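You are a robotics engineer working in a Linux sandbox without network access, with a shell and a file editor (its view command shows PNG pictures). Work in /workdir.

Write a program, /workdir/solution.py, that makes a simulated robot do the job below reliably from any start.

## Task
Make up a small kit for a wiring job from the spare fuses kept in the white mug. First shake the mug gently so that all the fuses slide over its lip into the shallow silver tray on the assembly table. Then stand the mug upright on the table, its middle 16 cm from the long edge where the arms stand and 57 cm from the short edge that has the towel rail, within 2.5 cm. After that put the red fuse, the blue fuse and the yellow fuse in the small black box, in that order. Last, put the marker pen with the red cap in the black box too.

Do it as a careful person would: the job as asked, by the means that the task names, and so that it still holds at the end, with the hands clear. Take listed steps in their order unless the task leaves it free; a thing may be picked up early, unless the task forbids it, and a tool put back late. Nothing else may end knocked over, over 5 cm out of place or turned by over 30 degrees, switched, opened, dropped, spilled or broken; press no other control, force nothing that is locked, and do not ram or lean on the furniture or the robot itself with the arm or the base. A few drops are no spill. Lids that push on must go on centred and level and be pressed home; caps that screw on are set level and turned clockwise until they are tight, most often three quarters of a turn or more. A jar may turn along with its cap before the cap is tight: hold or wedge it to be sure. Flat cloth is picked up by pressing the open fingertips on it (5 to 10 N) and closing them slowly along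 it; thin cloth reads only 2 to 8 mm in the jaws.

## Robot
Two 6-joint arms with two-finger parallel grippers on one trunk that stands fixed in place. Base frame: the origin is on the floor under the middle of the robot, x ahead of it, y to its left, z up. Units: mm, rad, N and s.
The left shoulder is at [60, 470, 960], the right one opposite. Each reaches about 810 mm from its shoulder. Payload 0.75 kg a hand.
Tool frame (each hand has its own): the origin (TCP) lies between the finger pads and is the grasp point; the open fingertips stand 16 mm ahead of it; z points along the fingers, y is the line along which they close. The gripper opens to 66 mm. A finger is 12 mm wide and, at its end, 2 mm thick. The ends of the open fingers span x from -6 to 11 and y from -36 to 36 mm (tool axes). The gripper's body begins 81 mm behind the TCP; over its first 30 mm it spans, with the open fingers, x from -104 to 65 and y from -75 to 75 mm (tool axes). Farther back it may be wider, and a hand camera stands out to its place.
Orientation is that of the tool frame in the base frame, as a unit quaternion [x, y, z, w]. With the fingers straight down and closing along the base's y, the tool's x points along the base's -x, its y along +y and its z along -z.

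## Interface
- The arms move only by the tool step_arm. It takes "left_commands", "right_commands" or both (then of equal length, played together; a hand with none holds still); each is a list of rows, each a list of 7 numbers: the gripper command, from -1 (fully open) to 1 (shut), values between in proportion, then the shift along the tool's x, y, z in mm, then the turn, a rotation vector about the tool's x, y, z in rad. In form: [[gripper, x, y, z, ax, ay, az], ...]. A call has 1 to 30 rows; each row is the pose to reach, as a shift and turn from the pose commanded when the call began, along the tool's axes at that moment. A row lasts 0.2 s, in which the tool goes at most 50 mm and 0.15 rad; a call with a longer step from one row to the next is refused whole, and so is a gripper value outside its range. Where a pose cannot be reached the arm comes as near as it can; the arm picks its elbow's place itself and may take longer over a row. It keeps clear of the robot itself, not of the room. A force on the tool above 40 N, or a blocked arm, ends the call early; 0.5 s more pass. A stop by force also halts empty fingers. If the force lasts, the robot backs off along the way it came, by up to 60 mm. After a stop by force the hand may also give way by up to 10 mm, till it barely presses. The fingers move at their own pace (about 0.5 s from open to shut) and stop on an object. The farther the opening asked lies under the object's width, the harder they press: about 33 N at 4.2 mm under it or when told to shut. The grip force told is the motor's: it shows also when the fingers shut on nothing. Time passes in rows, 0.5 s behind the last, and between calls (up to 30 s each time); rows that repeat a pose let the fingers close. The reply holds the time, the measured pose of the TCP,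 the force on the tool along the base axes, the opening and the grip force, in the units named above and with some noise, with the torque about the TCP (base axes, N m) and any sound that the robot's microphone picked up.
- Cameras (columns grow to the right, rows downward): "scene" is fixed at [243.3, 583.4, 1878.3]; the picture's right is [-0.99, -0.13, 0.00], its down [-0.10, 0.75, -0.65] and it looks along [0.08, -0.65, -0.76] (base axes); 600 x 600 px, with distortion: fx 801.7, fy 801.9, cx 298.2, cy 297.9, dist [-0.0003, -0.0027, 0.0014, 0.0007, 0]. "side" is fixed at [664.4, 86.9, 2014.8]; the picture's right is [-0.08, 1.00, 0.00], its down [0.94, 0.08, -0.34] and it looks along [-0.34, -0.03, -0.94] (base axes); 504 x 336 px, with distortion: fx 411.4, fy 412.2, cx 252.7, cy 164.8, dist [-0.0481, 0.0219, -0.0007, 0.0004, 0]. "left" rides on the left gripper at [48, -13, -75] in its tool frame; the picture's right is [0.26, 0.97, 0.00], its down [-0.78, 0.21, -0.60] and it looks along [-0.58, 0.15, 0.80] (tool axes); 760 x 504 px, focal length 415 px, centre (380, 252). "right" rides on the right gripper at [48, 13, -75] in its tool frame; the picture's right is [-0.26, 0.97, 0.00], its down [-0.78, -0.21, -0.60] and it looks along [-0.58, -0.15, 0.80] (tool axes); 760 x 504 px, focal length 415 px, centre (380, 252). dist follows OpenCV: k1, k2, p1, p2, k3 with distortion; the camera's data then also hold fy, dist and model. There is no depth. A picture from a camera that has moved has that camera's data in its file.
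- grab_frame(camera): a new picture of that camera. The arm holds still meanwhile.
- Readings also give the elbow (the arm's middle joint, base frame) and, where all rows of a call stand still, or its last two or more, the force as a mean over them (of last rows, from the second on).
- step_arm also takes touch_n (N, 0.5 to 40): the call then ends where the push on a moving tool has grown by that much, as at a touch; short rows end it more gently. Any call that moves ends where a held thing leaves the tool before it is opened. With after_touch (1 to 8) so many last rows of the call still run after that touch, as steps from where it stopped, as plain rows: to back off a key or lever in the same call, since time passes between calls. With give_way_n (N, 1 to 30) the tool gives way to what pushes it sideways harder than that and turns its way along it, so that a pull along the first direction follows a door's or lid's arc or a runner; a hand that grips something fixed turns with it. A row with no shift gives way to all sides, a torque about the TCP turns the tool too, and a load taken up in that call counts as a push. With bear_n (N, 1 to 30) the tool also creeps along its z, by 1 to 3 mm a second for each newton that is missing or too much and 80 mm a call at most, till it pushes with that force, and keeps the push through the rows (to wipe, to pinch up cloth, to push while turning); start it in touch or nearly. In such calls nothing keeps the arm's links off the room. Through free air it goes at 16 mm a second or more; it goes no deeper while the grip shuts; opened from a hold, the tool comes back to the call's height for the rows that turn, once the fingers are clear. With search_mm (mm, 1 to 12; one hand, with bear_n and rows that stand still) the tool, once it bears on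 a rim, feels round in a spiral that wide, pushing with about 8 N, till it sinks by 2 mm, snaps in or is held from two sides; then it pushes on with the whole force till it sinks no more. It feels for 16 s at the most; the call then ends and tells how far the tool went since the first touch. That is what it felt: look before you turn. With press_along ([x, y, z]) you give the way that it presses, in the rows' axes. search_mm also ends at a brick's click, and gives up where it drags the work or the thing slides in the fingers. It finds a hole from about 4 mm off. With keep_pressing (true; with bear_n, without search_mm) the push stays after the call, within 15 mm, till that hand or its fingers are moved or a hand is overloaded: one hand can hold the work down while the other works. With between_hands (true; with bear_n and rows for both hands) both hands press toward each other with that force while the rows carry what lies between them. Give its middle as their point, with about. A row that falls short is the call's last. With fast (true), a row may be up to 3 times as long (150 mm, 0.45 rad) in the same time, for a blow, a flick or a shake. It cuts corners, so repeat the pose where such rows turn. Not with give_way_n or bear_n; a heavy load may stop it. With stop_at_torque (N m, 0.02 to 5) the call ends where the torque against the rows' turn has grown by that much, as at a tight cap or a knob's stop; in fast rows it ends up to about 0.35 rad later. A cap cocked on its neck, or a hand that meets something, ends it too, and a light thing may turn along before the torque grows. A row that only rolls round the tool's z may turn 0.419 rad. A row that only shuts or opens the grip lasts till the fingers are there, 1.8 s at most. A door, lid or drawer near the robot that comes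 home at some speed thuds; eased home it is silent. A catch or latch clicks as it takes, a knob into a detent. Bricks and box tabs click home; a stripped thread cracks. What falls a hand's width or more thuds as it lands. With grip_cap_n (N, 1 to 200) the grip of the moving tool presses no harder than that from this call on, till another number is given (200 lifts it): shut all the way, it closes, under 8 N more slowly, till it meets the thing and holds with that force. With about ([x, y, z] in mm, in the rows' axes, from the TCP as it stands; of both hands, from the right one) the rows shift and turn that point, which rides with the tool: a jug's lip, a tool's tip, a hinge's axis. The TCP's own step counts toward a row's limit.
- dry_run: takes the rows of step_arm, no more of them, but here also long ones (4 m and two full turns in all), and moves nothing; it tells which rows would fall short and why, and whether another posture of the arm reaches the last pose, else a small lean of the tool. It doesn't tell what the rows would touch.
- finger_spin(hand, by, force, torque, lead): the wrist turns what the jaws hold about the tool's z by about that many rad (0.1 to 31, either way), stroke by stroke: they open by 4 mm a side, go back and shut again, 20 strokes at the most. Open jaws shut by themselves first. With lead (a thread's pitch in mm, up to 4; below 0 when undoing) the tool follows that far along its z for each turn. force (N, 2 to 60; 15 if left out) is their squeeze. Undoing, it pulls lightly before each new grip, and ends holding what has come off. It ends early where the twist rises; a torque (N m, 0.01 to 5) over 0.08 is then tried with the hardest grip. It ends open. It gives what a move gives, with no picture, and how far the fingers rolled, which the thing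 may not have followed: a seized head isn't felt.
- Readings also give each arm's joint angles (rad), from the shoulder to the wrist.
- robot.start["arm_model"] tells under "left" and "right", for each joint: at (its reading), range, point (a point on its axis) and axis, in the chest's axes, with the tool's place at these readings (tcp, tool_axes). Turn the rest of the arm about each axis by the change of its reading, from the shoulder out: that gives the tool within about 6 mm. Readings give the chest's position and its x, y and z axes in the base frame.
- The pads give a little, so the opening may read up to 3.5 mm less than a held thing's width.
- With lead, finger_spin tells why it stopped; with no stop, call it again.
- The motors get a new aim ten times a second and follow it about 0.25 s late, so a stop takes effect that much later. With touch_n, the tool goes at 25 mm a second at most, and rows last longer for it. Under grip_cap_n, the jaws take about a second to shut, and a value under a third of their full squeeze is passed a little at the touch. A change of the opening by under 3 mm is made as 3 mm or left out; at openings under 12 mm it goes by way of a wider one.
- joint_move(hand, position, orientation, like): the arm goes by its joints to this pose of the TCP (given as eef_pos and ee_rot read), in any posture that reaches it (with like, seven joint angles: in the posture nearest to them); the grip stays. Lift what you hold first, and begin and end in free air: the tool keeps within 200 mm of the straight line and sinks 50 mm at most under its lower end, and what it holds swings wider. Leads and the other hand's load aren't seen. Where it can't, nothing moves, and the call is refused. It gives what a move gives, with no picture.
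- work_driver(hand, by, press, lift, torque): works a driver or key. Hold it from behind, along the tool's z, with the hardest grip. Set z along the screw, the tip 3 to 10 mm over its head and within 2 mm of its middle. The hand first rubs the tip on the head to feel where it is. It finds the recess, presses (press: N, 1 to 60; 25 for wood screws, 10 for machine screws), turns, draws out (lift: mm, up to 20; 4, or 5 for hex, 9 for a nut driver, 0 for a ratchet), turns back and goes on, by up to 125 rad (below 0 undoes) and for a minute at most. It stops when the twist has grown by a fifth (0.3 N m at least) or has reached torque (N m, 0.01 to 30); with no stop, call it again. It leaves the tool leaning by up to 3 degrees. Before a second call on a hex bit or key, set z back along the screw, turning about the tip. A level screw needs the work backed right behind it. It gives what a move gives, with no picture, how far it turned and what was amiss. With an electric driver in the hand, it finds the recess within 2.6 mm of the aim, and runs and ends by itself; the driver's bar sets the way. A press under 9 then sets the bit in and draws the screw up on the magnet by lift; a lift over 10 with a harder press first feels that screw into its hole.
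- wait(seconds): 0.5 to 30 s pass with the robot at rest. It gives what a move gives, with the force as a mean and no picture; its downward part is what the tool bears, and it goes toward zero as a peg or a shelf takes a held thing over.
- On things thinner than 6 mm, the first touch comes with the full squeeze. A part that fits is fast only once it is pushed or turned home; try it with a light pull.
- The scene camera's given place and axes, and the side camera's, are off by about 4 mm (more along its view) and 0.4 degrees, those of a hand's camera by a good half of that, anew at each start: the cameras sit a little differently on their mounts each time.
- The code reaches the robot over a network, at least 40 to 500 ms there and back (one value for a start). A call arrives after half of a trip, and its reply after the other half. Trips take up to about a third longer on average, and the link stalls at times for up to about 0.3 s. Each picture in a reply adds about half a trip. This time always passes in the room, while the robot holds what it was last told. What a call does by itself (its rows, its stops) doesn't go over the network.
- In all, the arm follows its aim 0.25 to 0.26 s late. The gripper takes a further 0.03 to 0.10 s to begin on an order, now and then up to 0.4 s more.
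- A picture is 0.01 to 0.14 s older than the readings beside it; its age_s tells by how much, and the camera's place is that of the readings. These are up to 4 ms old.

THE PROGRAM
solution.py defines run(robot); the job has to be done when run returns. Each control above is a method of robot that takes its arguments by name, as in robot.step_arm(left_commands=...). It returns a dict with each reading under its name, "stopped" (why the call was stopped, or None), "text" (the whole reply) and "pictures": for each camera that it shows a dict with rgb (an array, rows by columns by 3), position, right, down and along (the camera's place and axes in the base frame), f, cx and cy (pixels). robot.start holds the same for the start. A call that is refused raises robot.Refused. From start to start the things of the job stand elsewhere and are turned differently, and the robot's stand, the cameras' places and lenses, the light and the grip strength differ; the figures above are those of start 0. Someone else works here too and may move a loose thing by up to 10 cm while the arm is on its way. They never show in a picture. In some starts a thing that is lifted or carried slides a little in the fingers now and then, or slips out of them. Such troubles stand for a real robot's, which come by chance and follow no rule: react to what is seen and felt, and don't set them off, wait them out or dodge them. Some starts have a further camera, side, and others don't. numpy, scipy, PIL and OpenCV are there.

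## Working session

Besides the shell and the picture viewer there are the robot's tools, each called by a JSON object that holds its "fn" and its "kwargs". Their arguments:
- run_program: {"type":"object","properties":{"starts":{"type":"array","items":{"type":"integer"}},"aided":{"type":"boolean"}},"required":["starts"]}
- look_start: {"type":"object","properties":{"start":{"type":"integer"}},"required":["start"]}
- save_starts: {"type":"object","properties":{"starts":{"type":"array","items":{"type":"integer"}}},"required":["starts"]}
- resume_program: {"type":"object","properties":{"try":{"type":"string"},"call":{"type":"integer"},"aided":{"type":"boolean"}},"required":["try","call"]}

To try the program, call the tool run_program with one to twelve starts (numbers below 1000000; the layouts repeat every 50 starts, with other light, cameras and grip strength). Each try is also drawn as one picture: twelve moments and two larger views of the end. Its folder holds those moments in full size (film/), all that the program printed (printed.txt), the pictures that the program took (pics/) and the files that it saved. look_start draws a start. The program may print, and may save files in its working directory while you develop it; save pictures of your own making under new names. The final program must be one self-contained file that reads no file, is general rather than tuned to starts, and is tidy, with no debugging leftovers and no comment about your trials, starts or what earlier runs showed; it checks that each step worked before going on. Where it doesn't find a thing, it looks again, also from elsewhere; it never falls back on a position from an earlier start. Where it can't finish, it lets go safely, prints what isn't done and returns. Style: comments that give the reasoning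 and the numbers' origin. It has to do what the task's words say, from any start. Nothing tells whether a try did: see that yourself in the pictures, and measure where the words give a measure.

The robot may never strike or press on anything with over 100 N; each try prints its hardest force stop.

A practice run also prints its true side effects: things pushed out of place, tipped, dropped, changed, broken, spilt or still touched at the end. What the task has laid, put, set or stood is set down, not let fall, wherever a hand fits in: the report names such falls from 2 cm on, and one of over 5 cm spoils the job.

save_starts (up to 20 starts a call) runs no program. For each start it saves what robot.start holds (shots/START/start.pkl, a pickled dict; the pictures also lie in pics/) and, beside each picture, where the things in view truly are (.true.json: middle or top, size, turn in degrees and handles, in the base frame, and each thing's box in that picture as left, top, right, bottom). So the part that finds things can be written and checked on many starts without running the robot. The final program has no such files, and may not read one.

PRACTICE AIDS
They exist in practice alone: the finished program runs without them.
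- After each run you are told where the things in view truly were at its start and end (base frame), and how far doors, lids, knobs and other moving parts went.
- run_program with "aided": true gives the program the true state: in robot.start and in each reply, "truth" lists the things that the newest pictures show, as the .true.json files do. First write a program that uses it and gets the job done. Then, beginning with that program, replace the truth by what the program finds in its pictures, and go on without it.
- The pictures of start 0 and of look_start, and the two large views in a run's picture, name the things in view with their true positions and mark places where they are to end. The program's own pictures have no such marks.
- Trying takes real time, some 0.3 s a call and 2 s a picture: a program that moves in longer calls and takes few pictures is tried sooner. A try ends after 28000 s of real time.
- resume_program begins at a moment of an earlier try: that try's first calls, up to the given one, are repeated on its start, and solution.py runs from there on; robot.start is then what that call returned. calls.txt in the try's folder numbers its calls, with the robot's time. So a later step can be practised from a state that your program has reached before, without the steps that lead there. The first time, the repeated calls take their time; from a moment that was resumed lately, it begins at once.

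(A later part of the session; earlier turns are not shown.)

```bash
cd /workdir && wc -l src/*.py && cat src/00_head.py src/10_geometry.py src/20_vision.py
```

```text
   19 src/00_head.py
   98 src/10_geometry.py
  334 src/20_vision.py
   85 src/30_model.py
  199 src/40_arm.py
  159 src/50_plans.py
  473 src/60_job.py
 1367 total
"""Makes up a fuse kit: pours the fuses from the mug into the tray, stands the mug at its place,
and puts the red, the blue and the yellow fuse and then the marker pen into the black box.

Things are found by matching their outlines in the pictures: roughly with the fixed cameras, and
exactly with the camera of the hand that is about to touch them. A hand's readings are some
millimetres and degrees off, but its camera is off with it, so every last approach is steered by
that camera. Poses and paths are chosen against a simple model of the hand and of the things.

Units are mm, rad and N, in the base frame. A pose is a pair of a place and a matrix whose columns
are the axes. The sizes of the things and of the fingers were measured in calibrated pictures.
"""
from collections import namedtuple
from copy import copy
from functools import partial
from itertools import chain

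import cv2
import numpy as np
from scipy.spatial.transform import Rotation

# ---------------------------------------------------------------------------------- geometry

UP = np.array([0.0, 0.0, 1.0])
DEGREE = np.pi / 180
RANDOM = np.random.default_rng(0)

TABLE = 920.0                                 # height of the table's top
TRAY_SIZE = np.array([160.0, 110.0, 30.0])
BOX_SIZE = np.array([130.0, 120.0, 55.0])
WALL, FLOOR = 3.5, 4.0                        # thickness, in both the tray and the box
MUG_RADIUS, MUG_HEIGHT = 39.0, 95.0
PEN_SIZE = np.array([135.0, 18.0, 18.0])
FUSE_BODY = np.array([29.0, 20.0, 8.0])       # the two blades stand out along its +y
BLADE = 12.0
# Centre line of the mug's handle, which defines the mug's +x.
HANDLE = np.array([(r, 0, z) for r, z in (
    (40, 79.5), (48, 80.3), (56, 78), (63.3, 73.3), (68.7, 66.6), (71.7, 58.5), (72, 50),
    (69.6, 42), (65.6, 35.2), (61, 29), (55.5, 23.2), (48.6, 18), (40, 14.5))])

# A box with its upright edges rounded by `radius`. Coming nearer than `margin` costs, and a touch
# costs `weight`. Throughout the planning, a cost of 1 is a blemish and one of 10 is a real risk.
Solid = namedtuple("Solid", "middle half margin weight radius axes", defaults=(0, 0, 0, np.eye(3)))


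def rot(vector):
    """Rotation matrices of rotation vectors."""
    return Rotation.from_rotvec(vector).as_matrix()


def rotvec(matrix):
    return Rotation.from_matrix(matrix).as_rotvec()


def flat(angle):
    """Level unit vectors with these headings."""
    return np.stack([np.cos(angle), np.sin(angle), 0.0 * angle], axis=-1)


def heading_of(vector):
    return np.arctan2(vector[..., 1], vector[..., 0])


def length(vector):
    return np.linalg.norm(vector, axis=-1)


def ramp(value, low, high):
    """0 at `low`, 1 at `high`, and constant beyond."""
    return np.clip((value - low) / (high - low), 0, 1)


def wrap(angle, period=2 * np.pi):
    return (angle + period / 2) % period - period / 2


def grid(*axes):
    """All combinations of the values, one to a row."""
    return np.stack(np.meshgrid(*axes, indexing="ij"), -1).reshape(-1, len(axes)).astype(float)


def turned(axes, vectors):
    """Each vector turned by its own matrix."""
    return (axes @ np.asarray(vectors, float)[..., None])[..., 0]


def tool_axes(heading, pitch):
    """A tool that points along `heading`, `pitch` under the horizon, and closes level."""
    return rot(np.multiply.outer(heading, UP)) @ rot(np.multiply.outer(np.pi / 2 + pitch, [0, 1, 0]))


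def gap(solid, points):
    """Distance of points from a solid, negative inside."""
    x, y, z = np.moveaxis(abs((points - np.float32(solid.middle)) @ np.float32(solid.axes)) - np.float32(solid.half), -1, 0)
    across = np.hypot(np.maximum(x, 0), np.maximum(y, 0)) + np.minimum(np.maximum(x, y), 0) - solid.radius
    return np.hypot(np.maximum(across, 0), np.maximum(z, 0)) + np.minimum(np.maximum(across, z), 0)


def outline(name):
    """Points on the surface of a thing, in its own frame."""
    if name == "mug":
        return np.array([MUG_RADIUS * flat(a) + z * UP for a in np.arange(12) * np.pi / 6 for z in (0, 48, 95)])
    if name == "pen":
        return np.array([(x, 8.5 * np.sin(a), 8.5 * np.cos(a)) for x in np.linspace(-67, 67, 12) for a in np.arange(6) * np.pi / 3])
    if name == "box":
        return grid((-0.5, 0.5), (-0.5, 0.5), (0, 1)) * BOX_SIZE
    return np.vstack([grid((-1, 0, 1), (-1, 0, 1), (-1, 1)) * FUSE_BODY / 2, grid((-11.5, 0, 11.5), [10 + BLADE], (-4, 4))])


def finger_corners(opening, depths=(0, 42, 58, 72)):
    """Corners of the wedge-shaped fingers at these depths from the tip: [finger, depth, corner, xyz]."""
    sections = []
    for depth in depths:
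        back, front = -2.5 - 0.19 * depth, np.interp(depth, (0, 42, 58, 72), (8.9, 17.7, 31, 33))
        inner, outer = 0.04 * depth, 1.2 + 0.37 * min(depth, 64)
        sections.append([[x, opening / 2 + y, 16 - depth]
                         for x, y in ((back, inner), (front, inner), (front, outer), (back, outer))])
    return np.array([sections, sections]) * [[[[1, -1, 1]]], [[[1, 1, 1]]]]


# ------------------------------------------------------------------------- matching outlines

# What a mark on a shape asks of its pixel: an edge, or a colour. A negative kind asks for its absence.
EDGE, DARK, WHITE, WARM, RED, BLUE, YELLOW = range(7)
FUSES = {"red fuse": RED, "blue fuse": BLUE, "yellow fuse": YELLOW}    # in the task's order
LOOSE = (*FUSES, "pen")                       # these may lie any way; the rest stand upright
BINS = 12                                     # edge directions are told apart in steps of 15 degrees
NEUTRAL = 0.4                                 # a hidden mark counts as much as one on clutter


class Fit(namedtuple("Fit", "place heading tilt quality seen score", defaults=(0 * UP, 0, 0, 0))):
    """A shape found in a view, with how well the marks in view fit (0 to 1), their share of all
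    marks, and both as one score. The tilt (a rotation vector) is a fuse's or the pen's own; for a
    thing that stands on the table it is the camera's error."""

    @property
    def axes(self):
        return rot(self.tilt) @ rot(self.heading * UP)


def line(points, spacing=8.0, radius=0.0, facing=(0, 0, 0), kind=EDGE, weight=1.0):
    """Marks along a polyline, as rows of point, tangent, facing, radius, kind and weight."""
    points = np.array(points, float)
    steps = length(np.diff(points, axis=0))
    ends = np.r_[0, np.cumsum(steps)]
    count = max(1, round(ends[-1] / spacing))
    marks = []
    for along in (np.arange(count) + 0.5) * ends[-1] / count:
        i = np.searchsorted(ends, along) - 1
        tangent = (points[i + 1] - points[i]) / steps[i]
        marks.append([*(points[i] + tangent * (along - ends[i])), *tangent, *facing, radius, kind, weight])
    return np.array(marks)


def tube(points, radius, spacing=8.0, **more):
    """Both outlines of a round bar."""
    return np.vstack([line(points, spacing, side * radius, **more) for side in (-1, 1)])


def ring(radius, height, count=24, outward=False, **more):
    """A level circle; one that faces outward shows on its near side only."""
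    marks = line([radius * flat(a) + height * UP for a in np.linspace(0, 2 * np.pi, 5 * count + 1)],
                 2 * np.pi * radius / count, **more)
    marks[:, 6:8] = outward * marks[:, :2] / radius
    return marks


def open_box(size):
    """Rim, foot and floor edges of a tray; the lower ones show from one side only."""
    marks = []
    for quarter in range(4):
        out, along = flat(quarter * np.pi / 2), flat((quarter + 1) * np.pi / 2)
        half = (abs(along) @ size / 2 - WALL) * along
        for inset, height, facing, weight in ((0, size[2], 0, 1), (WALL, size[2], 0, 1),
                                              (0, 0, 1, 0.5), (WALL, FLOOR, -1, 0.5)):
            middle = (abs(out) @ size / 2 - inset) * out + height * UP
            marks.append(line([middle - half, middle + half], 14, facing=facing * out, weight=weight))
    return np.vstack(marks)


FP = dict(r=3.9, rin=2.2, rout=5.5, wend=1.0, wside=0.5, wface=0.5, wall=0.0, hidden=0.7, graze=0.2, rest=0.03, wcol=1.0)
def fuse_shape(colour):
    """The chamfered slab shows the outer outline of a round bar laid along its rim."""
    x, y, _ = FUSE_BODY / 2 - 4.1
    rim = np.array([(x, y, 0), (x, -y, 0), (-x, -y, 0), (-x, y, 0), (x, y, 0)])
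    marks = [line(rim, 2.5, FP['r']), line(rim, 2.5, FP['rin'], kind=colour, weight=FP['wcol']), line(rim, 2.5, FP['rout'], kind=-colour, weight=FP['wcol'])]
    for face in (UP, -UP):
        if FP['wface']: marks.append(line(rim + 4 * face + 0.5 * np.sign(rim), 4, facing=face, weight=FP['wface']))
        for x in (-11.8, 4.1):
            blade = [(x, 13, 0), (x, 10 + BLADE, 0), (x + 7.7, 10 + BLADE, 0), (x + 7.7, 13, 0)]
            marks += [line(blade[1:3], 3, facing=face, weight=FP['wend'])]
            if FP['wside']: marks += [line(blade[:2], 3, facing=face, weight=FP['wside']), line(blade[2:], 3, facing=face, weight=FP['wside'])]
            if FP['wall'] and face[2] > 0: marks += [line(blade[:2], 3, weight=FP['wall']), line(blade[2:], 3, weight=FP['wall'])]
    return np.vstack(marks)


def pen_shape():
    """From its +x end: the red cap, a black band, the white barrel and a short red plug."""
    bands = [line([(x, radius * np.sin(a), radius * np.cos(a)) for a in np.linspace(-1, 1, 7)], 4)
             for x, radius in ((67, 7.5), (21, 9), (17.5, 8.5), (-60, 8.3), (-67, 7))]
    return np.vstack([*bands, tube([(22, 0, 0), (64, 0, 0)], 9, 6), tube([(-60, 0, 0), (18, 0, 0)], 8.3, weight=0.7),
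                      line([(25, 0, 8), (63, 0, 8)], kind=RED, weight=3),
                      tube([(26, 0, 0), (64, 0, 0)], 15, 20, kind=-RED),
                      line([(-64, 0, 7), (-63, 0, 7)], kind=RED, weight=2),
                      line([(-54, 0, 8), (14, 0, 8)], 12, kind=WHITE, weight=1.5)])


SHAPES = {
    **{name: fuse_shape(colour) for name, colour in FUSES.items()},
    "tray": open_box(TRAY_SIZE),
    "box": np.vstack([open_box(BOX_SIZE), ring(45, 50, 12, kind=DARK, weight=2)]),
    "mug": np.vstack([ring(39.5, 95), ring(35.3, 94.5, weight=0.5), ring(38, 2, outward=True),
                      tube([(0, 0, 5), (0, 0, 85)], MUG_RADIUS, 7), tube(HANDLE, 4.5, 6),
                      line(HANDLE, kind=WHITE), ring(37, 94, 12, kind=WHITE, weight=2)]),
    "pen": pen_shape(),
    # The table lies toward +x of its long edge and toward -y of the short edge with the towel rail.
    # Its top is warmer in colour than the floor.
    "edge": line([(0, -500, 0), (0, 500, 0)]),
    "corner": np.vstack([line([(0, -200, 0), (0, 0, 0), (200, 0, 0)], 5),
                         line([(15, -200, 0), (15, -15, 0), (100, -15, 0)], 10, kind=WARM),
                         line([(-30, -200, 0), (-30, 15, 0), (25, 15, 0)], 10, kind=-WARM)]),
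}


class View:
    """A picture with its camera, prepared for matching shapes against it."""

    def __init__(self, picture, hand=None):
        """`hand` is the TCP, the axes and the opening of the hand that carries the camera."""
        self.rgb = np.ascontiguousarray(picture["rgb"])
        self.eye = np.array(picture["position"], float)
        self.axes = np.array([picture["right"], picture["down"], picture["along"]], float)
        self.focal = np.array([picture["f"], picture.get("fy", picture["f"])], np.float32)
        self.middle = np.array([picture["cx"], picture["cy"]], np.float32)
        if "dist" in picture:
            lens = np.vstack([np.c_[np.diag(self.focal), self.middle], UP])
            self.rgb = cv2.undistort(self.rgb, lens, np.array(picture["dist"], float))
        self.open = np.zeros(self.rgb.shape[:2], np.uint8)
        self.open[2:-2, 2:-2] = 1
        self.on_hand, self.pivot = bool(hand), hand[0] if hand else self.eye
        for finger in finger_corners(hand[2]) if hand else ():
            for i in range(3):
                self.cover(self.pivot + finger[i:i + 2].reshape(-1, 3) @ hand[1].T)
        # In logarithms, contrasts and colours don't depend on the brightness; 12 keeps grain down.
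        self.logs = np.log(cv2.GaussianBlur(self.rgb.astype(np.float32), (0, 0), 0.8) + 12)
        self.gaps = self.edge_gaps()
        red, green, blue = np.moveaxis(self.logs, 2, 0)
        light = np.exp(self.logs.mean(axis=2)) - 12
        self.colours = np.array([
            0 * light, ramp(light, 95, 55), ramp(light, 100, 160) * ramp(np.ptp(self.logs, axis=2), 0.45, 0.25),
            ramp(red - blue, -0.25, 0.5), ramp(red - green - abs(green - blue), 0.2, 0.65),
            ramp(blue - red, 0.15, 0.55), ramp(green - blue, 0.35, 0.8)])

    def pixels(self, points):
        seen = (points - self.eye) @ self.axes.T
        return seen[..., :2] / np.maximum(seen[..., 2:], 1) * self.focal + self.middle

    def on_level(self, pixels, height):
        """The points at this height that show at these pixels."""
        rays = np.c_[(pixels - self.middle) / self.focal, np.ones(len(pixels))] @ self.axes
        return self.eye + rays * (height - self.eye[2]) / np.minimum(rays[:, 2:], -1e-3)

    def level(self, tilt):
        """Takes a tilt error that a fit has shown out of the camera's pose."""
        self.eye, self.axes = self.pivot + rot(-tilt) @ (self.eye - self.pivot), self.axes @ rot(tilt)

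    def cover(self, points, margin=5):
        """Marks the outline of these points as hidden."""
        hull = cv2.convexHull(np.clip(self.pixels(points), -8000, 8000).astype(np.int32))
        cv2.fillConvexPoly(self.open, hull, 0)
        cv2.polylines(self.open, [hull], True, 0, 2 * margin)

    def paint_over(self, colour, place):
        """Fills in a fuse's white label from its coloured border. From aside only an L of that shows,
        which is made whole by mirroring it through the middle of its longest chord."""
        _, patches = cv2.connectedComponents((self.colours[colour] * self.open > 0.6).astype(np.uint8))
        pixels = np.argwhere(patches)[:, ::-1]
        pixels = pixels[length(self.on_level(pixels, place[2]) - place) < 28]
        if len(pixels):
            patch = patches[pixels[:, 1], pixels[:, 0]]
            hull = cv2.convexHull(pixels[patch == np.bincount(patch).argmax()])[:, 0]
            i, j = divmod(length(hull[:, None] - hull).argmax(), len(hull))
            whole = cv2.convexHull(np.vstack([hull, hull[i] + hull[j] - hull]))
            cv2.fillConvexPoly(self.colours[colour], whole if cv2.contourArea(whole) > 1.2 * cv2.contourArea(hull) else hull, 1)

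    def edge_gaps(self):
        """For each direction, every pixel's distance to the nearest edge that runs that way."""
        slopes = [cv2.Sobel(self.logs, cv2.CV_32F, *order) for order in ((1, 0), (0, 1))]
        strength = np.hypot(*slopes)
        best = strength.argmax(axis=2)[..., None]
        dx, dy = ((1000 * np.take_along_axis(slope, best, 2)[..., 0]).astype(np.int16) for slope in slopes)
        level = 1000 * max(0.12, 2.5 * np.median(strength.max(axis=2)))    # well over the grain
        edges = (cv2.Canny(dx, dy, 0.6 * level, level, L2gradient=True) > 0) & (self.open > 0)
        direction = np.arctan2(dx, -dy) * BINS / np.pi
        others = (~edges | (abs(wrap(direction - k, BINS)) > 1) for k in range(BINS))
        return np.array([cv2.distanceTransform(other.astype(np.uint8), cv2.DIST_L2, 3) for other in others])

    def match(self, marks, places, axes, slack, hidden=NEUTRAL):
        """For each pose, how well the marks fit to within `slack` mm, and the share of them in view."""
        marks = marks.astype(np.float32)
        axes = (self.axes @ axes).astype(np.float32)
        at, tangent, facing = (np.moveaxis(axes @ marks[:, i:i + 3].T, 1, 0) for i in (0, 3, 6))
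        origins = ((places - self.eye) @ self.axes.T).astype(np.float32)
        at = at + origins.T[..., None]
        shown = (facing * at).sum(axis=0) <= -FP['graze'] * marks[:, 6:9].any(axis=1) * at[2]
        kind, weight = marks[:, 10].astype(int), marks[:, 11] / marks[:, 11].sum()
        if marks[:, 9].any():    # move such marks from the bar's axis to where the line of sight grazes it
            radius = np.outer(-np.sign((axes[..., 2] * origins).sum(axis=1)), marks[:, 9])    # from below, sides swap
            side = np.cross(tangent, at, axis=0)
            square = (side * side).sum(axis=0) + 1
            at = (at + np.cross(tangent, side, axis=0) * radius ** 2 / square
                  + side * radius * np.sqrt(np.maximum(1 - radius ** 2 / square, 0.1) / square))
        depth = np.maximum(at[2], 1)
        x, y = at[0] / depth, at[1] / depth
        rows, columns = self.open.shape
        u = np.clip(x * self.focal[0] + self.middle[0], 0, columns - 1).astype(int)
        v = np.clip(y * self.focal[1] + self.middle[1], 0, rows - 1).astype(int)
        seen = shown & (self.open[v, u] > 0) & (depth > 1)
        direction = np.arctan2(tangent[1] - y * tangent[2], tangent[0] - x * tangent[2])
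        gap = self.gaps[np.rint(direction * BINS / np.pi).astype(int) % BINS, v, u]
        fit = np.where(kind == EDGE, 1 / (1 + (gap / (0.7 + slack * self.focal[0] / depth)) ** 2),
                       abs(self.colours[abs(kind), v, u] - (kind < 0)))
        return np.where(seen, fit, np.where(shown, hidden, NEUTRAL)) @ weight, seen @ weight

    def quality(self, marks, place, axes, slack):
        """The same for one pose, counting only the marks in view."""
        (fit,), (seen,) = self.match(marks, place[None], axes[None], slack)
        return NEUTRAL + (fit - NEUTRAL) / max(seen, 0.1), seen


def climb(score, start, spread, slacks, count=400):
    """Cross-entropy search for the best score near `start`; `spread` holds the first steps as rows."""
    best = start
    for slack in slacks:
        tries = np.vstack([best, start + RANDOM.normal(size=(count, len(spread))) @ spread])
        elite = tries[np.argsort(-score(tries, slack))[:count // 6]]
        best, spread = elite[0], (elite - start) / np.sqrt(len(elite))
        start = elite.mean(axis=0)
    return best


def refine(view, name, guess, shift=10.0, turn=6 * DEGREE, lift=5.0, tilt=2.5 * DEGREE, room=None, rough=False):
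    """Fits a shape near `guess`, which may be off by about the amounts given.

    A hand's camera is truly tilted about the TCP, which makes standing things seem to lean. That
    tilt is fitted along, and the place returned is where the TCP must read to be at the thing.
    Fuses and the pen may truly lean; a fuse stays within its `room`, and hardly higher than on
    another. A `rough` guess comes from a search: it is only climbed from, and counts as more
    likely to lie flat than to lean as guessed.
    """
    marks, loose, free = SHAPES[name], name in LOOSE, float(view.on_hand)
    pivot, likely_tilt = guess.place if loose else view.pivot, 0 * UP if rough else guess.tilt
    start = np.r_[pivot + rot(guess.tilt) @ (guess.place - pivot), guess.heading, guess.tilt[:2]]
    scales = np.array([shift, shift, free * lift, turn, free * tilt, free * tilt])
    spread = np.vstack([np.diag(np.minimum(scales * [1, 1, 1, 1, 1.5, 1.5], [3, 3, 2, 0.15, 0.25, 0.25])),
                        np.r_[free * 0.025 * (guess.place - view.eye), 0, 0, 0]])

    def unpack(tries):
        tilts = tries[:, 4:] @ np.eye(2, 3)
        places = tries[:, :3] if loose else pivot + turned(rot(-tilts), tries[:, :3] - pivot)
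        return places, tilts, rot(tilts) @ rot(tries[:, 3:4] * UP)

    def score(tries, slack):
        places, tilts, axes = unpack(tries)
        errors = np.c_[(places - guess.place) / [shift, shift, lift], (tries[:, 3] - guess.heading) / turn,
                       length(tilts - likely_tilt) / tilt * (not (rough and name in FUSES))]
        doubt = np.log1p(errors ** 2 / 2).sum(axis=1)
        if name in FUSES:
            lean = np.arccos(abs(axes[:, 2]).max(axis=1).clip(0, 1))
            doubt += FP['rest'] / 0.012 * (ramp(lean, 2 * DEGREE, 12 * DEGREE) + 0.5 * (abs(axes[:, 2, 2]) < 0.7))
        if room:
            corners = places[:, None] + outline(name) @ np.swapaxes(axes, 1, 2)
            height = corners[..., 2].min(axis=1) - (room.middle[2] - room.half[2])
            doubt += np.maximum([gap(room, corners).max(axis=1) - 5, -height - 1, (height - FUSE_BODY[2]) / 3], 0).sum(axis=0)
        return view.match(marks, tries[:, :3], axes, slack, FP['hidden'] if name in FUSES else NEUTRAL)[0] - 0.012 * doubt

    tries = start[None] if rough else start + RANDOM.normal(size=(2000, 6)) * scales
    slacks = np.geomspace(3, 0.5, 16 if free else 8) * (0.5 if name in FUSES else 1)
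    tries = tries[np.argsort(-score(tries, slacks[0]))[:4]]
    tries[-1] = start
    tops = np.array([climb(score, one, spread, slacks) for one in tries])
    best = tops[[score(tops, 2 * slacks[-1]).argmax()]]
    places, tilts, axes = unpack(best)
    quality, seen = view.quality(marks, best[0, :3], axes[0], 2 * slacks[-1])
    if name in FUSES:    # they differ in nothing but colour
        quality = min(quality, 0.4 + view.quality(marks[marks[:, 10] > 0], best[0, :3], axes[0], 1)[0])
    return Fit(places[0], best[0, 3], tilts[0], quality, seen, score(best, 2 * slacks[-1])[0])


def search(view, name, places, headings, tilts=0 * UP, slack=5.0, keep=5, **doubts):
    """Tries a shape at many poses, each a place, a heading and a tilt, and refines the best few."""
    tries = np.c_[places, headings, np.broadcast_to(tilts, places.shape)]
    for step, share in ((5 if len(tries) > 8000 else 1, 0.08), (1, 0.3)):
        scores = [view.match(SHAPES[name][::step], part[:, :3], rot(part[:, 4:]) @ rot(part[:, 3:4] * UP), slack)[0]
                  for part in np.array_split(tries, len(tries) // 2000 + 1)]
        tries = tries[np.argsort(-np.concatenate(scores))[:max(200, int(share * len(tries)))]]
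    fits = []
    while len(tries) and len(fits) < keep:
        guess = Fit(tries[0, :3], tries[0, 3], tries[0, 4:])
        fits.append(refine(view, name, guess, 30, 30 * DEGREE, rough=True, **doubts))
        apart = tries - tries[0]
        tries = tries[(length(apart[:, :2]) > 14) | (abs(wrap(apart[:, 3])) > 0.3) | (length(apart[:, 4:]) > 0.3)]
    return max(fits, key=lambda fit: fit.score)


def find_fuse(view, name, room):
    """The fuse of this colour that rests on the floor of `room`, if its colour shows there at all."""
    floor, (rows, columns) = room.middle[2] - room.half[2], view.open.shape
    pixels = grid(range(0, columns, 3), range(0, rows, 3)).astype(int)
    points = view.on_level(pixels, floor + FUSE_BODY[2])
    colour = (view.colours[FUSES[name]] * view.open)[pixels[:, 1], pixels[:, 0]] * (gap(room, points) < 15)
    strongest = np.argsort(-colour)[:600]
    points, colour = points[strongest], np.maximum(colour[strongest] - 0.4, 0)
    if colour.sum() < 1:
        return None
    near = length(points[:, None] - points) < 20
    middle = np.average(points, axis=0, weights=colour * near[(near @ colour).argmax()])
    view.paint_over(FUSES[name], middle)
    fits = []
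    for lean, ways in ((0, 1), (30, 6), (60, 8), (90, 10)):    # from lying flat to standing on edge
        x, y, heading, way = grid(range(-8, 9, 4), range(-8, 9, 4), range(0, 360, 20), np.arange(ways) * 360 / ways).T
        tilts = lean * DEGREE * flat(way * DEGREE)
        lowest = ((rot(tilts) @ rot(np.outer(heading * DEGREE, UP)))[:, 2] @ outline(name).T).min(axis=1, keepdims=True)
        places = view.on_level(view.pixels(middle[None]), floor - lowest) + np.c_[x, y, 0 * x]
        fits.append(search(view, name, places, heading * DEGREE, tilts, 1.5, 3, lift=3.0, tilt=6 * DEGREE, room=room))
    return max(fits, key=lambda fit: fit.score)


def find_long_edge(view):
    """The table's near edge. The stand has edges along it, but no straight metre lies farther out."""
    tries = grid(np.arange(150, 520, 2), [0], [TABLE], np.arange(-10, 10, 0.25) * DEGREE)
    fit, seen = view.match(SHAPES["edge"], tries[:, :3], rot(tries[:, 3:] * UP), 1.5)
    quality = NEUTRAL + (fit - NEUTRAL) / np.maximum(seen, 0.4)
    quality *= abs(tries[:, 3] - tries[quality.argmax(), 3]) < 0.8 * DEGREE    # they are all parallel
    outermost = tries[quality > 0.72 * quality.max(), 0].max()
    best = np.argmax(quality * (tries[:, 0] > outermost - 12))
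    return Fit(tries[best, :3], tries[best, 3], quality=quality[best])


def mount_error(picture, tcp, axes, opening):
    """How far the fingers show from where they should (tool axes), and the score of that fit."""
    marks = []
    for tip, root in finger_corners(opening)[:, :2]:
        marks += [line([tip[0], tip[1]], 2), line([tip[0], root[0]], 4), line([tip[2], root[2]], 4)]
    view, marks = View(picture), np.vstack(marks)

    def score(shifts, slack):
        fit = view.match(marks, tcp + shifts @ axes.T, np.tile(axes, (len(shifts), 1, 1)), slack)[0]
        return fit - 0.001 * length(shifts) ** 2

    shift = climb(score, np.zeros(3), 2.5 * np.eye(3), np.geomspace(2, 0.2, 10))
    return shift, score(shift[None], 0.3)[0]
```

```bash
cd /workdir && ls dev && cat dev/ed.py dev/spy.py dev/build.sh dev/rl.py
```

```text
aided.py
aided2.py
base.py
build.sh
data.py
e1.py
e2.py
e3.py
e4.py
ed.py
fm.py
fuses.pkl
fuses_out.pkl
lag.py
last.sh
lg.sh
lib.py
mk_fuses.py
mont.py
mp.py
ov.py
rl.py
show.py
spy.py
summ.py
t3.py
t_arm.py
t_arm2.py
t_col.py
t_corner.py
t_dims.py
t_draw.py
t_edge.py
t_edge2.py
t_finger.py
t_fuse.py
t_fuse2.py
t_fuse3.py
t_fuse_show.py
t_geo.py
t_graze.py
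t_hand.py
t_handle.py
t_handle2.py
t_job.py
t_land.py
t_lay.py
t_map.py
t_mug.py
t_mugs.py
t_pen.py
t_plan.py
t_scene.py
t_vis.py
tr.py
G,V,M,A,P,J=['/workdir/src/%s.py'%n for n in '10_geometry 20_vision 30_model 40_arm 50_plans 60_job'.split()]
H='/workdir/src/00_head.py'; SPY='/workdir/dev/spy.py'
def sub(path, old, new, count=1):
    s=open(path).read()
    assert s.count(old)>=1, (path, old)
    assert count!=1 or s.count(old)==1, (path, old, s.count(old))
    open(path,'w').write(s.replace(old,new))
def between(path, a, b, new):
    s=open(path).read(); i=s.index(a); j=s.index(b,i)
    open(path,'w').write(s[:i]+new+s[j:])


# ======================= DEV ONLY =======================
import pickle as _pk, time as _tm, builtins as _bi, traceback as _tb
np.set_printoptions(precision=1, suppress=True, linewidth=250)
_S = dict(T={}, depth=0, clock=0, n=0, log=[], txt=None, setbacks=[], ind=0)
def _say(*a):
    if _S['txt'] is None: _S['txt'] = open('log.txt', 'w')
    _bi.print('%6.1f' % _S['clock'], ' ' * _S['ind'], *a, file=_S['txt'], flush=True)
def print(*a):
    _say('PRINT', *a)
    if a[0] == 'Setback:': _S['setbacks'].append('%.0f' % _S['clock'])
    else: _bi.print(*[str(x)[:50] for x in a], 'setbacks', len(_S['setbacks']))
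def _truth(items):
    T = _S['T']; fs = []
    for o in items:
        n = o['name'] if o['name'] != 'parts tray' else ('tray' if o['size'][2] < 40 else 'box')
        n = 'pen' if n == 'marker pen' else n
        if n == 'fuse': fs.append(o); continue
        if n in ('tray', 'box', 'pen', 'mug') and n in T and n not in [a.held for a in _S['job'].arms] and n not in _S.get('was', ()):
            if np.abs(np.subtract(T[n]['centre'], o['centre'])).max() > 3: _say('MOVED', n, T[n]['centre'], T[n]['yaw'], '->', o['centre'], o['yaw'], o['tilt'])
        T[n] = o
    T['fuses'] = fs; _S['was'] = [a.held for a in _S['job'].arms] if 'job' in _S else []
def _true_fit(n, near=None):
    T = _S['T']
    if n == 'corner' and 'assembly table' in T:
        top = T['assembly table']['top']; return Fit(np.array([top[0] - 412, top[1] + 923, 920.]), 0.), 0
    if n in FUSES:
        if not T.get('fuses'): return None
        c = near.place + 6 * near.axes[:, 1]; o = min(T['fuses'], key=lambda o: length(o['centre'] - c))
        return Fit(np.array(o['centre']) - 6 * near.axes[:, 1], np.radians(o['yaw'])), o['tilt']
    if n not in T: return None
    o = T[n]; a = np.radians(o['yaw']); c = np.array(o['centre'], float)
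    if n == 'mug': c -= 19 * flat(a)
    return Fit(np.array([c[0], c[1], c[2] if n == 'pen' else c[2] - o['size'][2] / 2]), a), o['tilt']
class _Spy:
    def __init__(s, r): s.r = r; s.start = r.start; s.Refused = r.Refused; s.calls = 0
    def step_arm(s, **k):
        r = s.r.step_arm(**k); _S['clock'] = r['clock']; s.calls += 1
        h = 'left' if 'left_commands' in k else 'right'
        extra = [l for l in r['text'].split('\n') if not l.startswith(('left', 'right', 'chest', 'clock', 'stopped', 'truth'))]
        _say('.%d' % s.calls, h[0], len(k[h + '_commands']), np.array(r[h + '_eef_pos']), 'F', np.round(r[h + '_contact_force']), 'w', r[h + '_width'], r[h + '_grasp_force'], 'J', np.round(np.array(r[h + '_joint angles'])[[1, 3, 5]] * 100).astype(int), (r['stopped'] or '')[:60], extra or '')
        return r
    def grab_frame(s, camera):
        r = s.r.grab_frame(camera=camera); s.calls += 1
        if 'truth' in r: _truth(r['truth'])
        _say('.%d' % s.calls, 'PIC', camera)
        return r
def _draw(view, name, fit, path):
    im = np.ascontiguousarray(view.rgb[..., ::-1]).copy()
    cs, _ = cv2.findContours(view.open, cv2.RETR_LIST, cv2.CHAIN_APPROX_SIMPLE); cv2.drawContours(im, cs, -1, (255, 0, 255), 1)
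    R = fit.axes; o = fit.place if name in LOOSE else view.pivot + rot(fit.tilt) @ (fit.place - view.pivot)
    for m in SHAPES[name]:
        P = o + R @ m[:3]; t = R @ m[3:6]; c = P - view.eye
        if (R @ m[6:9]) @ c > 0 or m[10]: continue
        s = np.cross(t, c); d = length(s); s /= d; r = m[9]
        P = P + np.cross(t, s) * r * r / d + s * r * np.sqrt(max(0, 1 - r * r / d / d))
        if (P - view.eye) @ view.axes[2] < 5: continue
        a, b = (np.clip(view.pixels(np.array([P - 1.2 * t, P + 1.2 * t])) - 0.5, -3000, 3000) * 16).astype(int)
        cv2.line(im, tuple(a), tuple(b), (0, 255, 0), 1, cv2.LINE_AA, 4)
    cv2.putText(im, path + ' %s q%.2f' % (name, fit.quality), (4, 20), 0, 0.7, (0, 255, 255), 2)
    cv2.imwrite(path + '.jpg', im)
def _wrap_fit(f):
    def g(view, name, *a, **k):
        _S['depth'] += 1; t = _tm.process_time()
        try: fit = f(view, name, *a, **k)
        finally: _S['depth'] -= 1
        if _S['depth'] == 0:
            if fit is None: _say('   ', f.__name__, name, None); return fit
            _S['n'] += 1; tf = _true_fit(name, fit)
            per = np.pi / 2 if name in FUSES else 2 * np.pi if name == 'mug' else np.pi
            err = 'ERR %s yaw %.1f ttilt %d' % (fit.place - tf[0].place, np.degrees(wrap(fit.heading - tf[0].heading, per)), tf[1]) if tf else ''
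            _say('   #%d' % _S['n'], f.__name__, name, fit.place, 'h %.0f' % np.degrees(fit.heading), 'tilt', np.degrees(fit.tilt[:2]), 'q %.2f seen %.2f' % (fit.quality, fit.seen), err, '%.1fs' % (_tm.process_time() - t))
            _draw(view, name, fit, 'f%03d' % _S['n'])
            _S['log'].append(dict(n=_S['n'], f=f.__name__, name=name, png=cv2.imencode('.png', view.rgb)[1] if view is not _S.get('lastview') else None, open=np.packbits(view.open), eye=view.eye, axes=view.axes, focal=view.focal, middle=view.middle,
                                  pivot=view.pivot, on_hand=view.on_hand, fit=tuple(fit), args=[tuple(x) if isinstance(x, tuple) else x for x in a if not callable(x) and not (isinstance(x, np.ndarray) and x.size > 500)], kw={n: tuple(x) if isinstance(x, tuple) else x for n, x in k.items()}, T=dict(_S['T']),
                                  things={n: tuple(x) for n, x in _S['job'].things.items()}))
            _S['lastview'] = view
        return fit
    return g
refine, search, find_fuse = map(_wrap_fit, (refine, search, find_fuse))
def _short(x):
    if isinstance(x, Arm): return x.side
    if isinstance(x, Plan): return 'Plan(%.1f at %s h %.0f p %.0f open %.0f)' % (x.cost, x.place, np.degrees(heading_of(x.axes[:, 1])) - 90, np.degrees(np.arcsin(np.clip(-x.axes[2, 2], -1, 1))), x.opening)
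    if isinstance(x, (View, Fit)): return '_'
    if isinstance(x, (tuple, list)): return ' '.join(map(_short, x))
    if isinstance(x, np.ndarray) and x.ndim > 1: return '[]'
    if isinstance(x, (float, np.floating)): return '%.1f' % x
    return str(x)
def _wrap(cls, n, enter=True):
    f = getattr(cls, n)
    def g(s, *a, **k):
        if enter: _say(n, _short(a))
        _S['ind'] += 1
        try: r = f(s, *a, **k)
        finally: _S['ind'] -= 1
        if r is not None and n not in ('locate', 'view_from'): _say(n, '=', _short(r), ('| off %s' % (s.place - a[0])) if n == 'press' else '')
        if n == 'settle': _say('settled', s.place - a[0], '%.1f' % np.degrees(length(rotvec(s.axes.T @ a[1]))), np.round(s.trail * 1000).astype(int).tolist())
        if n == 'take_mug' or n == 'check_grip' or (n == 'swing_mug'):
            arm = r if n == 'take_mug' else a[0]
            if arm.held: p, R = arm.load_pose(); _say('   LOAD', arm.held, p + (R @ [19, 0, 47.5] if arm.held == 'mug' else 0), 'tilt %.1f' % np.degrees(np.arccos(R[2, 2])), 'true(last pic)', {k: _S['T'].get(arm.held, {}).get(k) for k in ('centre', 'tilt', 'yaw')})
        if n == 'fuses_in': _say('   TRUE fuses', [(o['centre'], o['yaw'], o['tilt']) for o in _S['T'].get('fuses', [])])
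        return r
    setattr(cls, n, g)
for _n in 'recover steer survey locate fuses_in check_grip get_bearings mug_shift take_mug swing_mug set_mug_down pour stand_mug take put draw_out fetch_fuse find_lost box_up clear_away'.split(): _wrap(Job, _n)
for _n in 'grasp drop fingertip handle pour viewpoint'.split(): _wrap(Planner, _n, False)
for _n in 'press'.split(): _wrap(Arm, _n, False)
_wrap(Arm, 'fold'); _wrap(Job, 'mug_cost', False)
_stays = Job.tray_stays
def _stays2(s, arm, first):
    views = []; look = s.fixed_view
    s.fixed_view = lambda c: (views.append(look(c)), views[-1])[1]
    try: r = _stays(s, arm, first)
    finally: del s.fixed_view
    first = copy(first); first.open = views[0].open; fit = s.things['tray']
    m = [v.quality(SHAPES['tray'], *pose_of('tray', fit), 1.5) for v in (first, views[0])]
    _S['n'] += 1; _draw(views[0], 'tray', fit, 'f%03d' % _S['n'])
    _say('   #%d' % _S['n'], 'tray_stays', r, 'seen %.2f drop %.2f' % (m[0][1], m[0][0] - m[1][0]), 'true mug', _S['T']['mug']['centre'], _S['T']['mug']['tilt'], 'read', arm.load_pose()[0] + arm.load_pose()[1] @ [19, 0, 47.5], 'fuses', [o['centre'] for o in _S['T']['fuses']])
    return r
Job.tray_stays = _stays2
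_init = Job.__init__
def _init2(s, robot): _init(s, robot); _S['job'] = s
Job.__init__ = _init2
_run = run
def run(robot):
    if 'truth' in robot.start: _truth(robot.start['truth'])
    t = _tm.process_time()
    try: _run(_Spy(robot))
    except Exception: _say(_tb.format_exc()); _bi.print(_tb.format_exc()[-400:])
    finally:
        _pk.dump(_S['log'], open('fits.pkl', 'wb'))
        m, c = _true_fit('mug'), _true_fit('corner')
        if m and c: print('RESULT mug axis', (m[0].place - c[0].place - [160, -570, 0])[:2], 'cpu %.0f' % (_tm.process_time() - t))
#!/bin/bash
# build.sh [dev]
cd /workdir; cat src/*.py > solution.py; [ "$1" = dev ] && cat dev/spy.py >> solution.py; python -c "import ast;ast.parse(open('/workdir/solution.py').read())" && wc -l solution.py
from lib import *
def fits(run):
    png=None
    try: L=pickle.load(open(f'/workdir/runs/{run}/fits.pkl','rb'))
    except Exception: L=[]
    for e in L:
        if e['png'] is not None: png=e['png']
        e['png']=png; e['things']={n:Fit(*x) for n,x in e['things'].items()}; e['fit']=Fit(*e['fit']); e['run']=run
        yield e
def view(e):
    rgb=cv2.imdecode(e['png'],1)
    v=View(dict(rgb=rgb,position=e['eye'],right=e['axes'][0],down=e['axes'][1],along=e['axes'][2],f=e['focal'][0],fy=e['focal'][1],cx=e['middle'][0],cy=e['middle'][1]))
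    v.open=np.unpackbits(e['open'])[:v.open.size].reshape(v.open.shape).copy(); v.pivot,v.on_hand=e['pivot'],e['on_hand']; v.gaps=v.edge_gaps()
    return v
```

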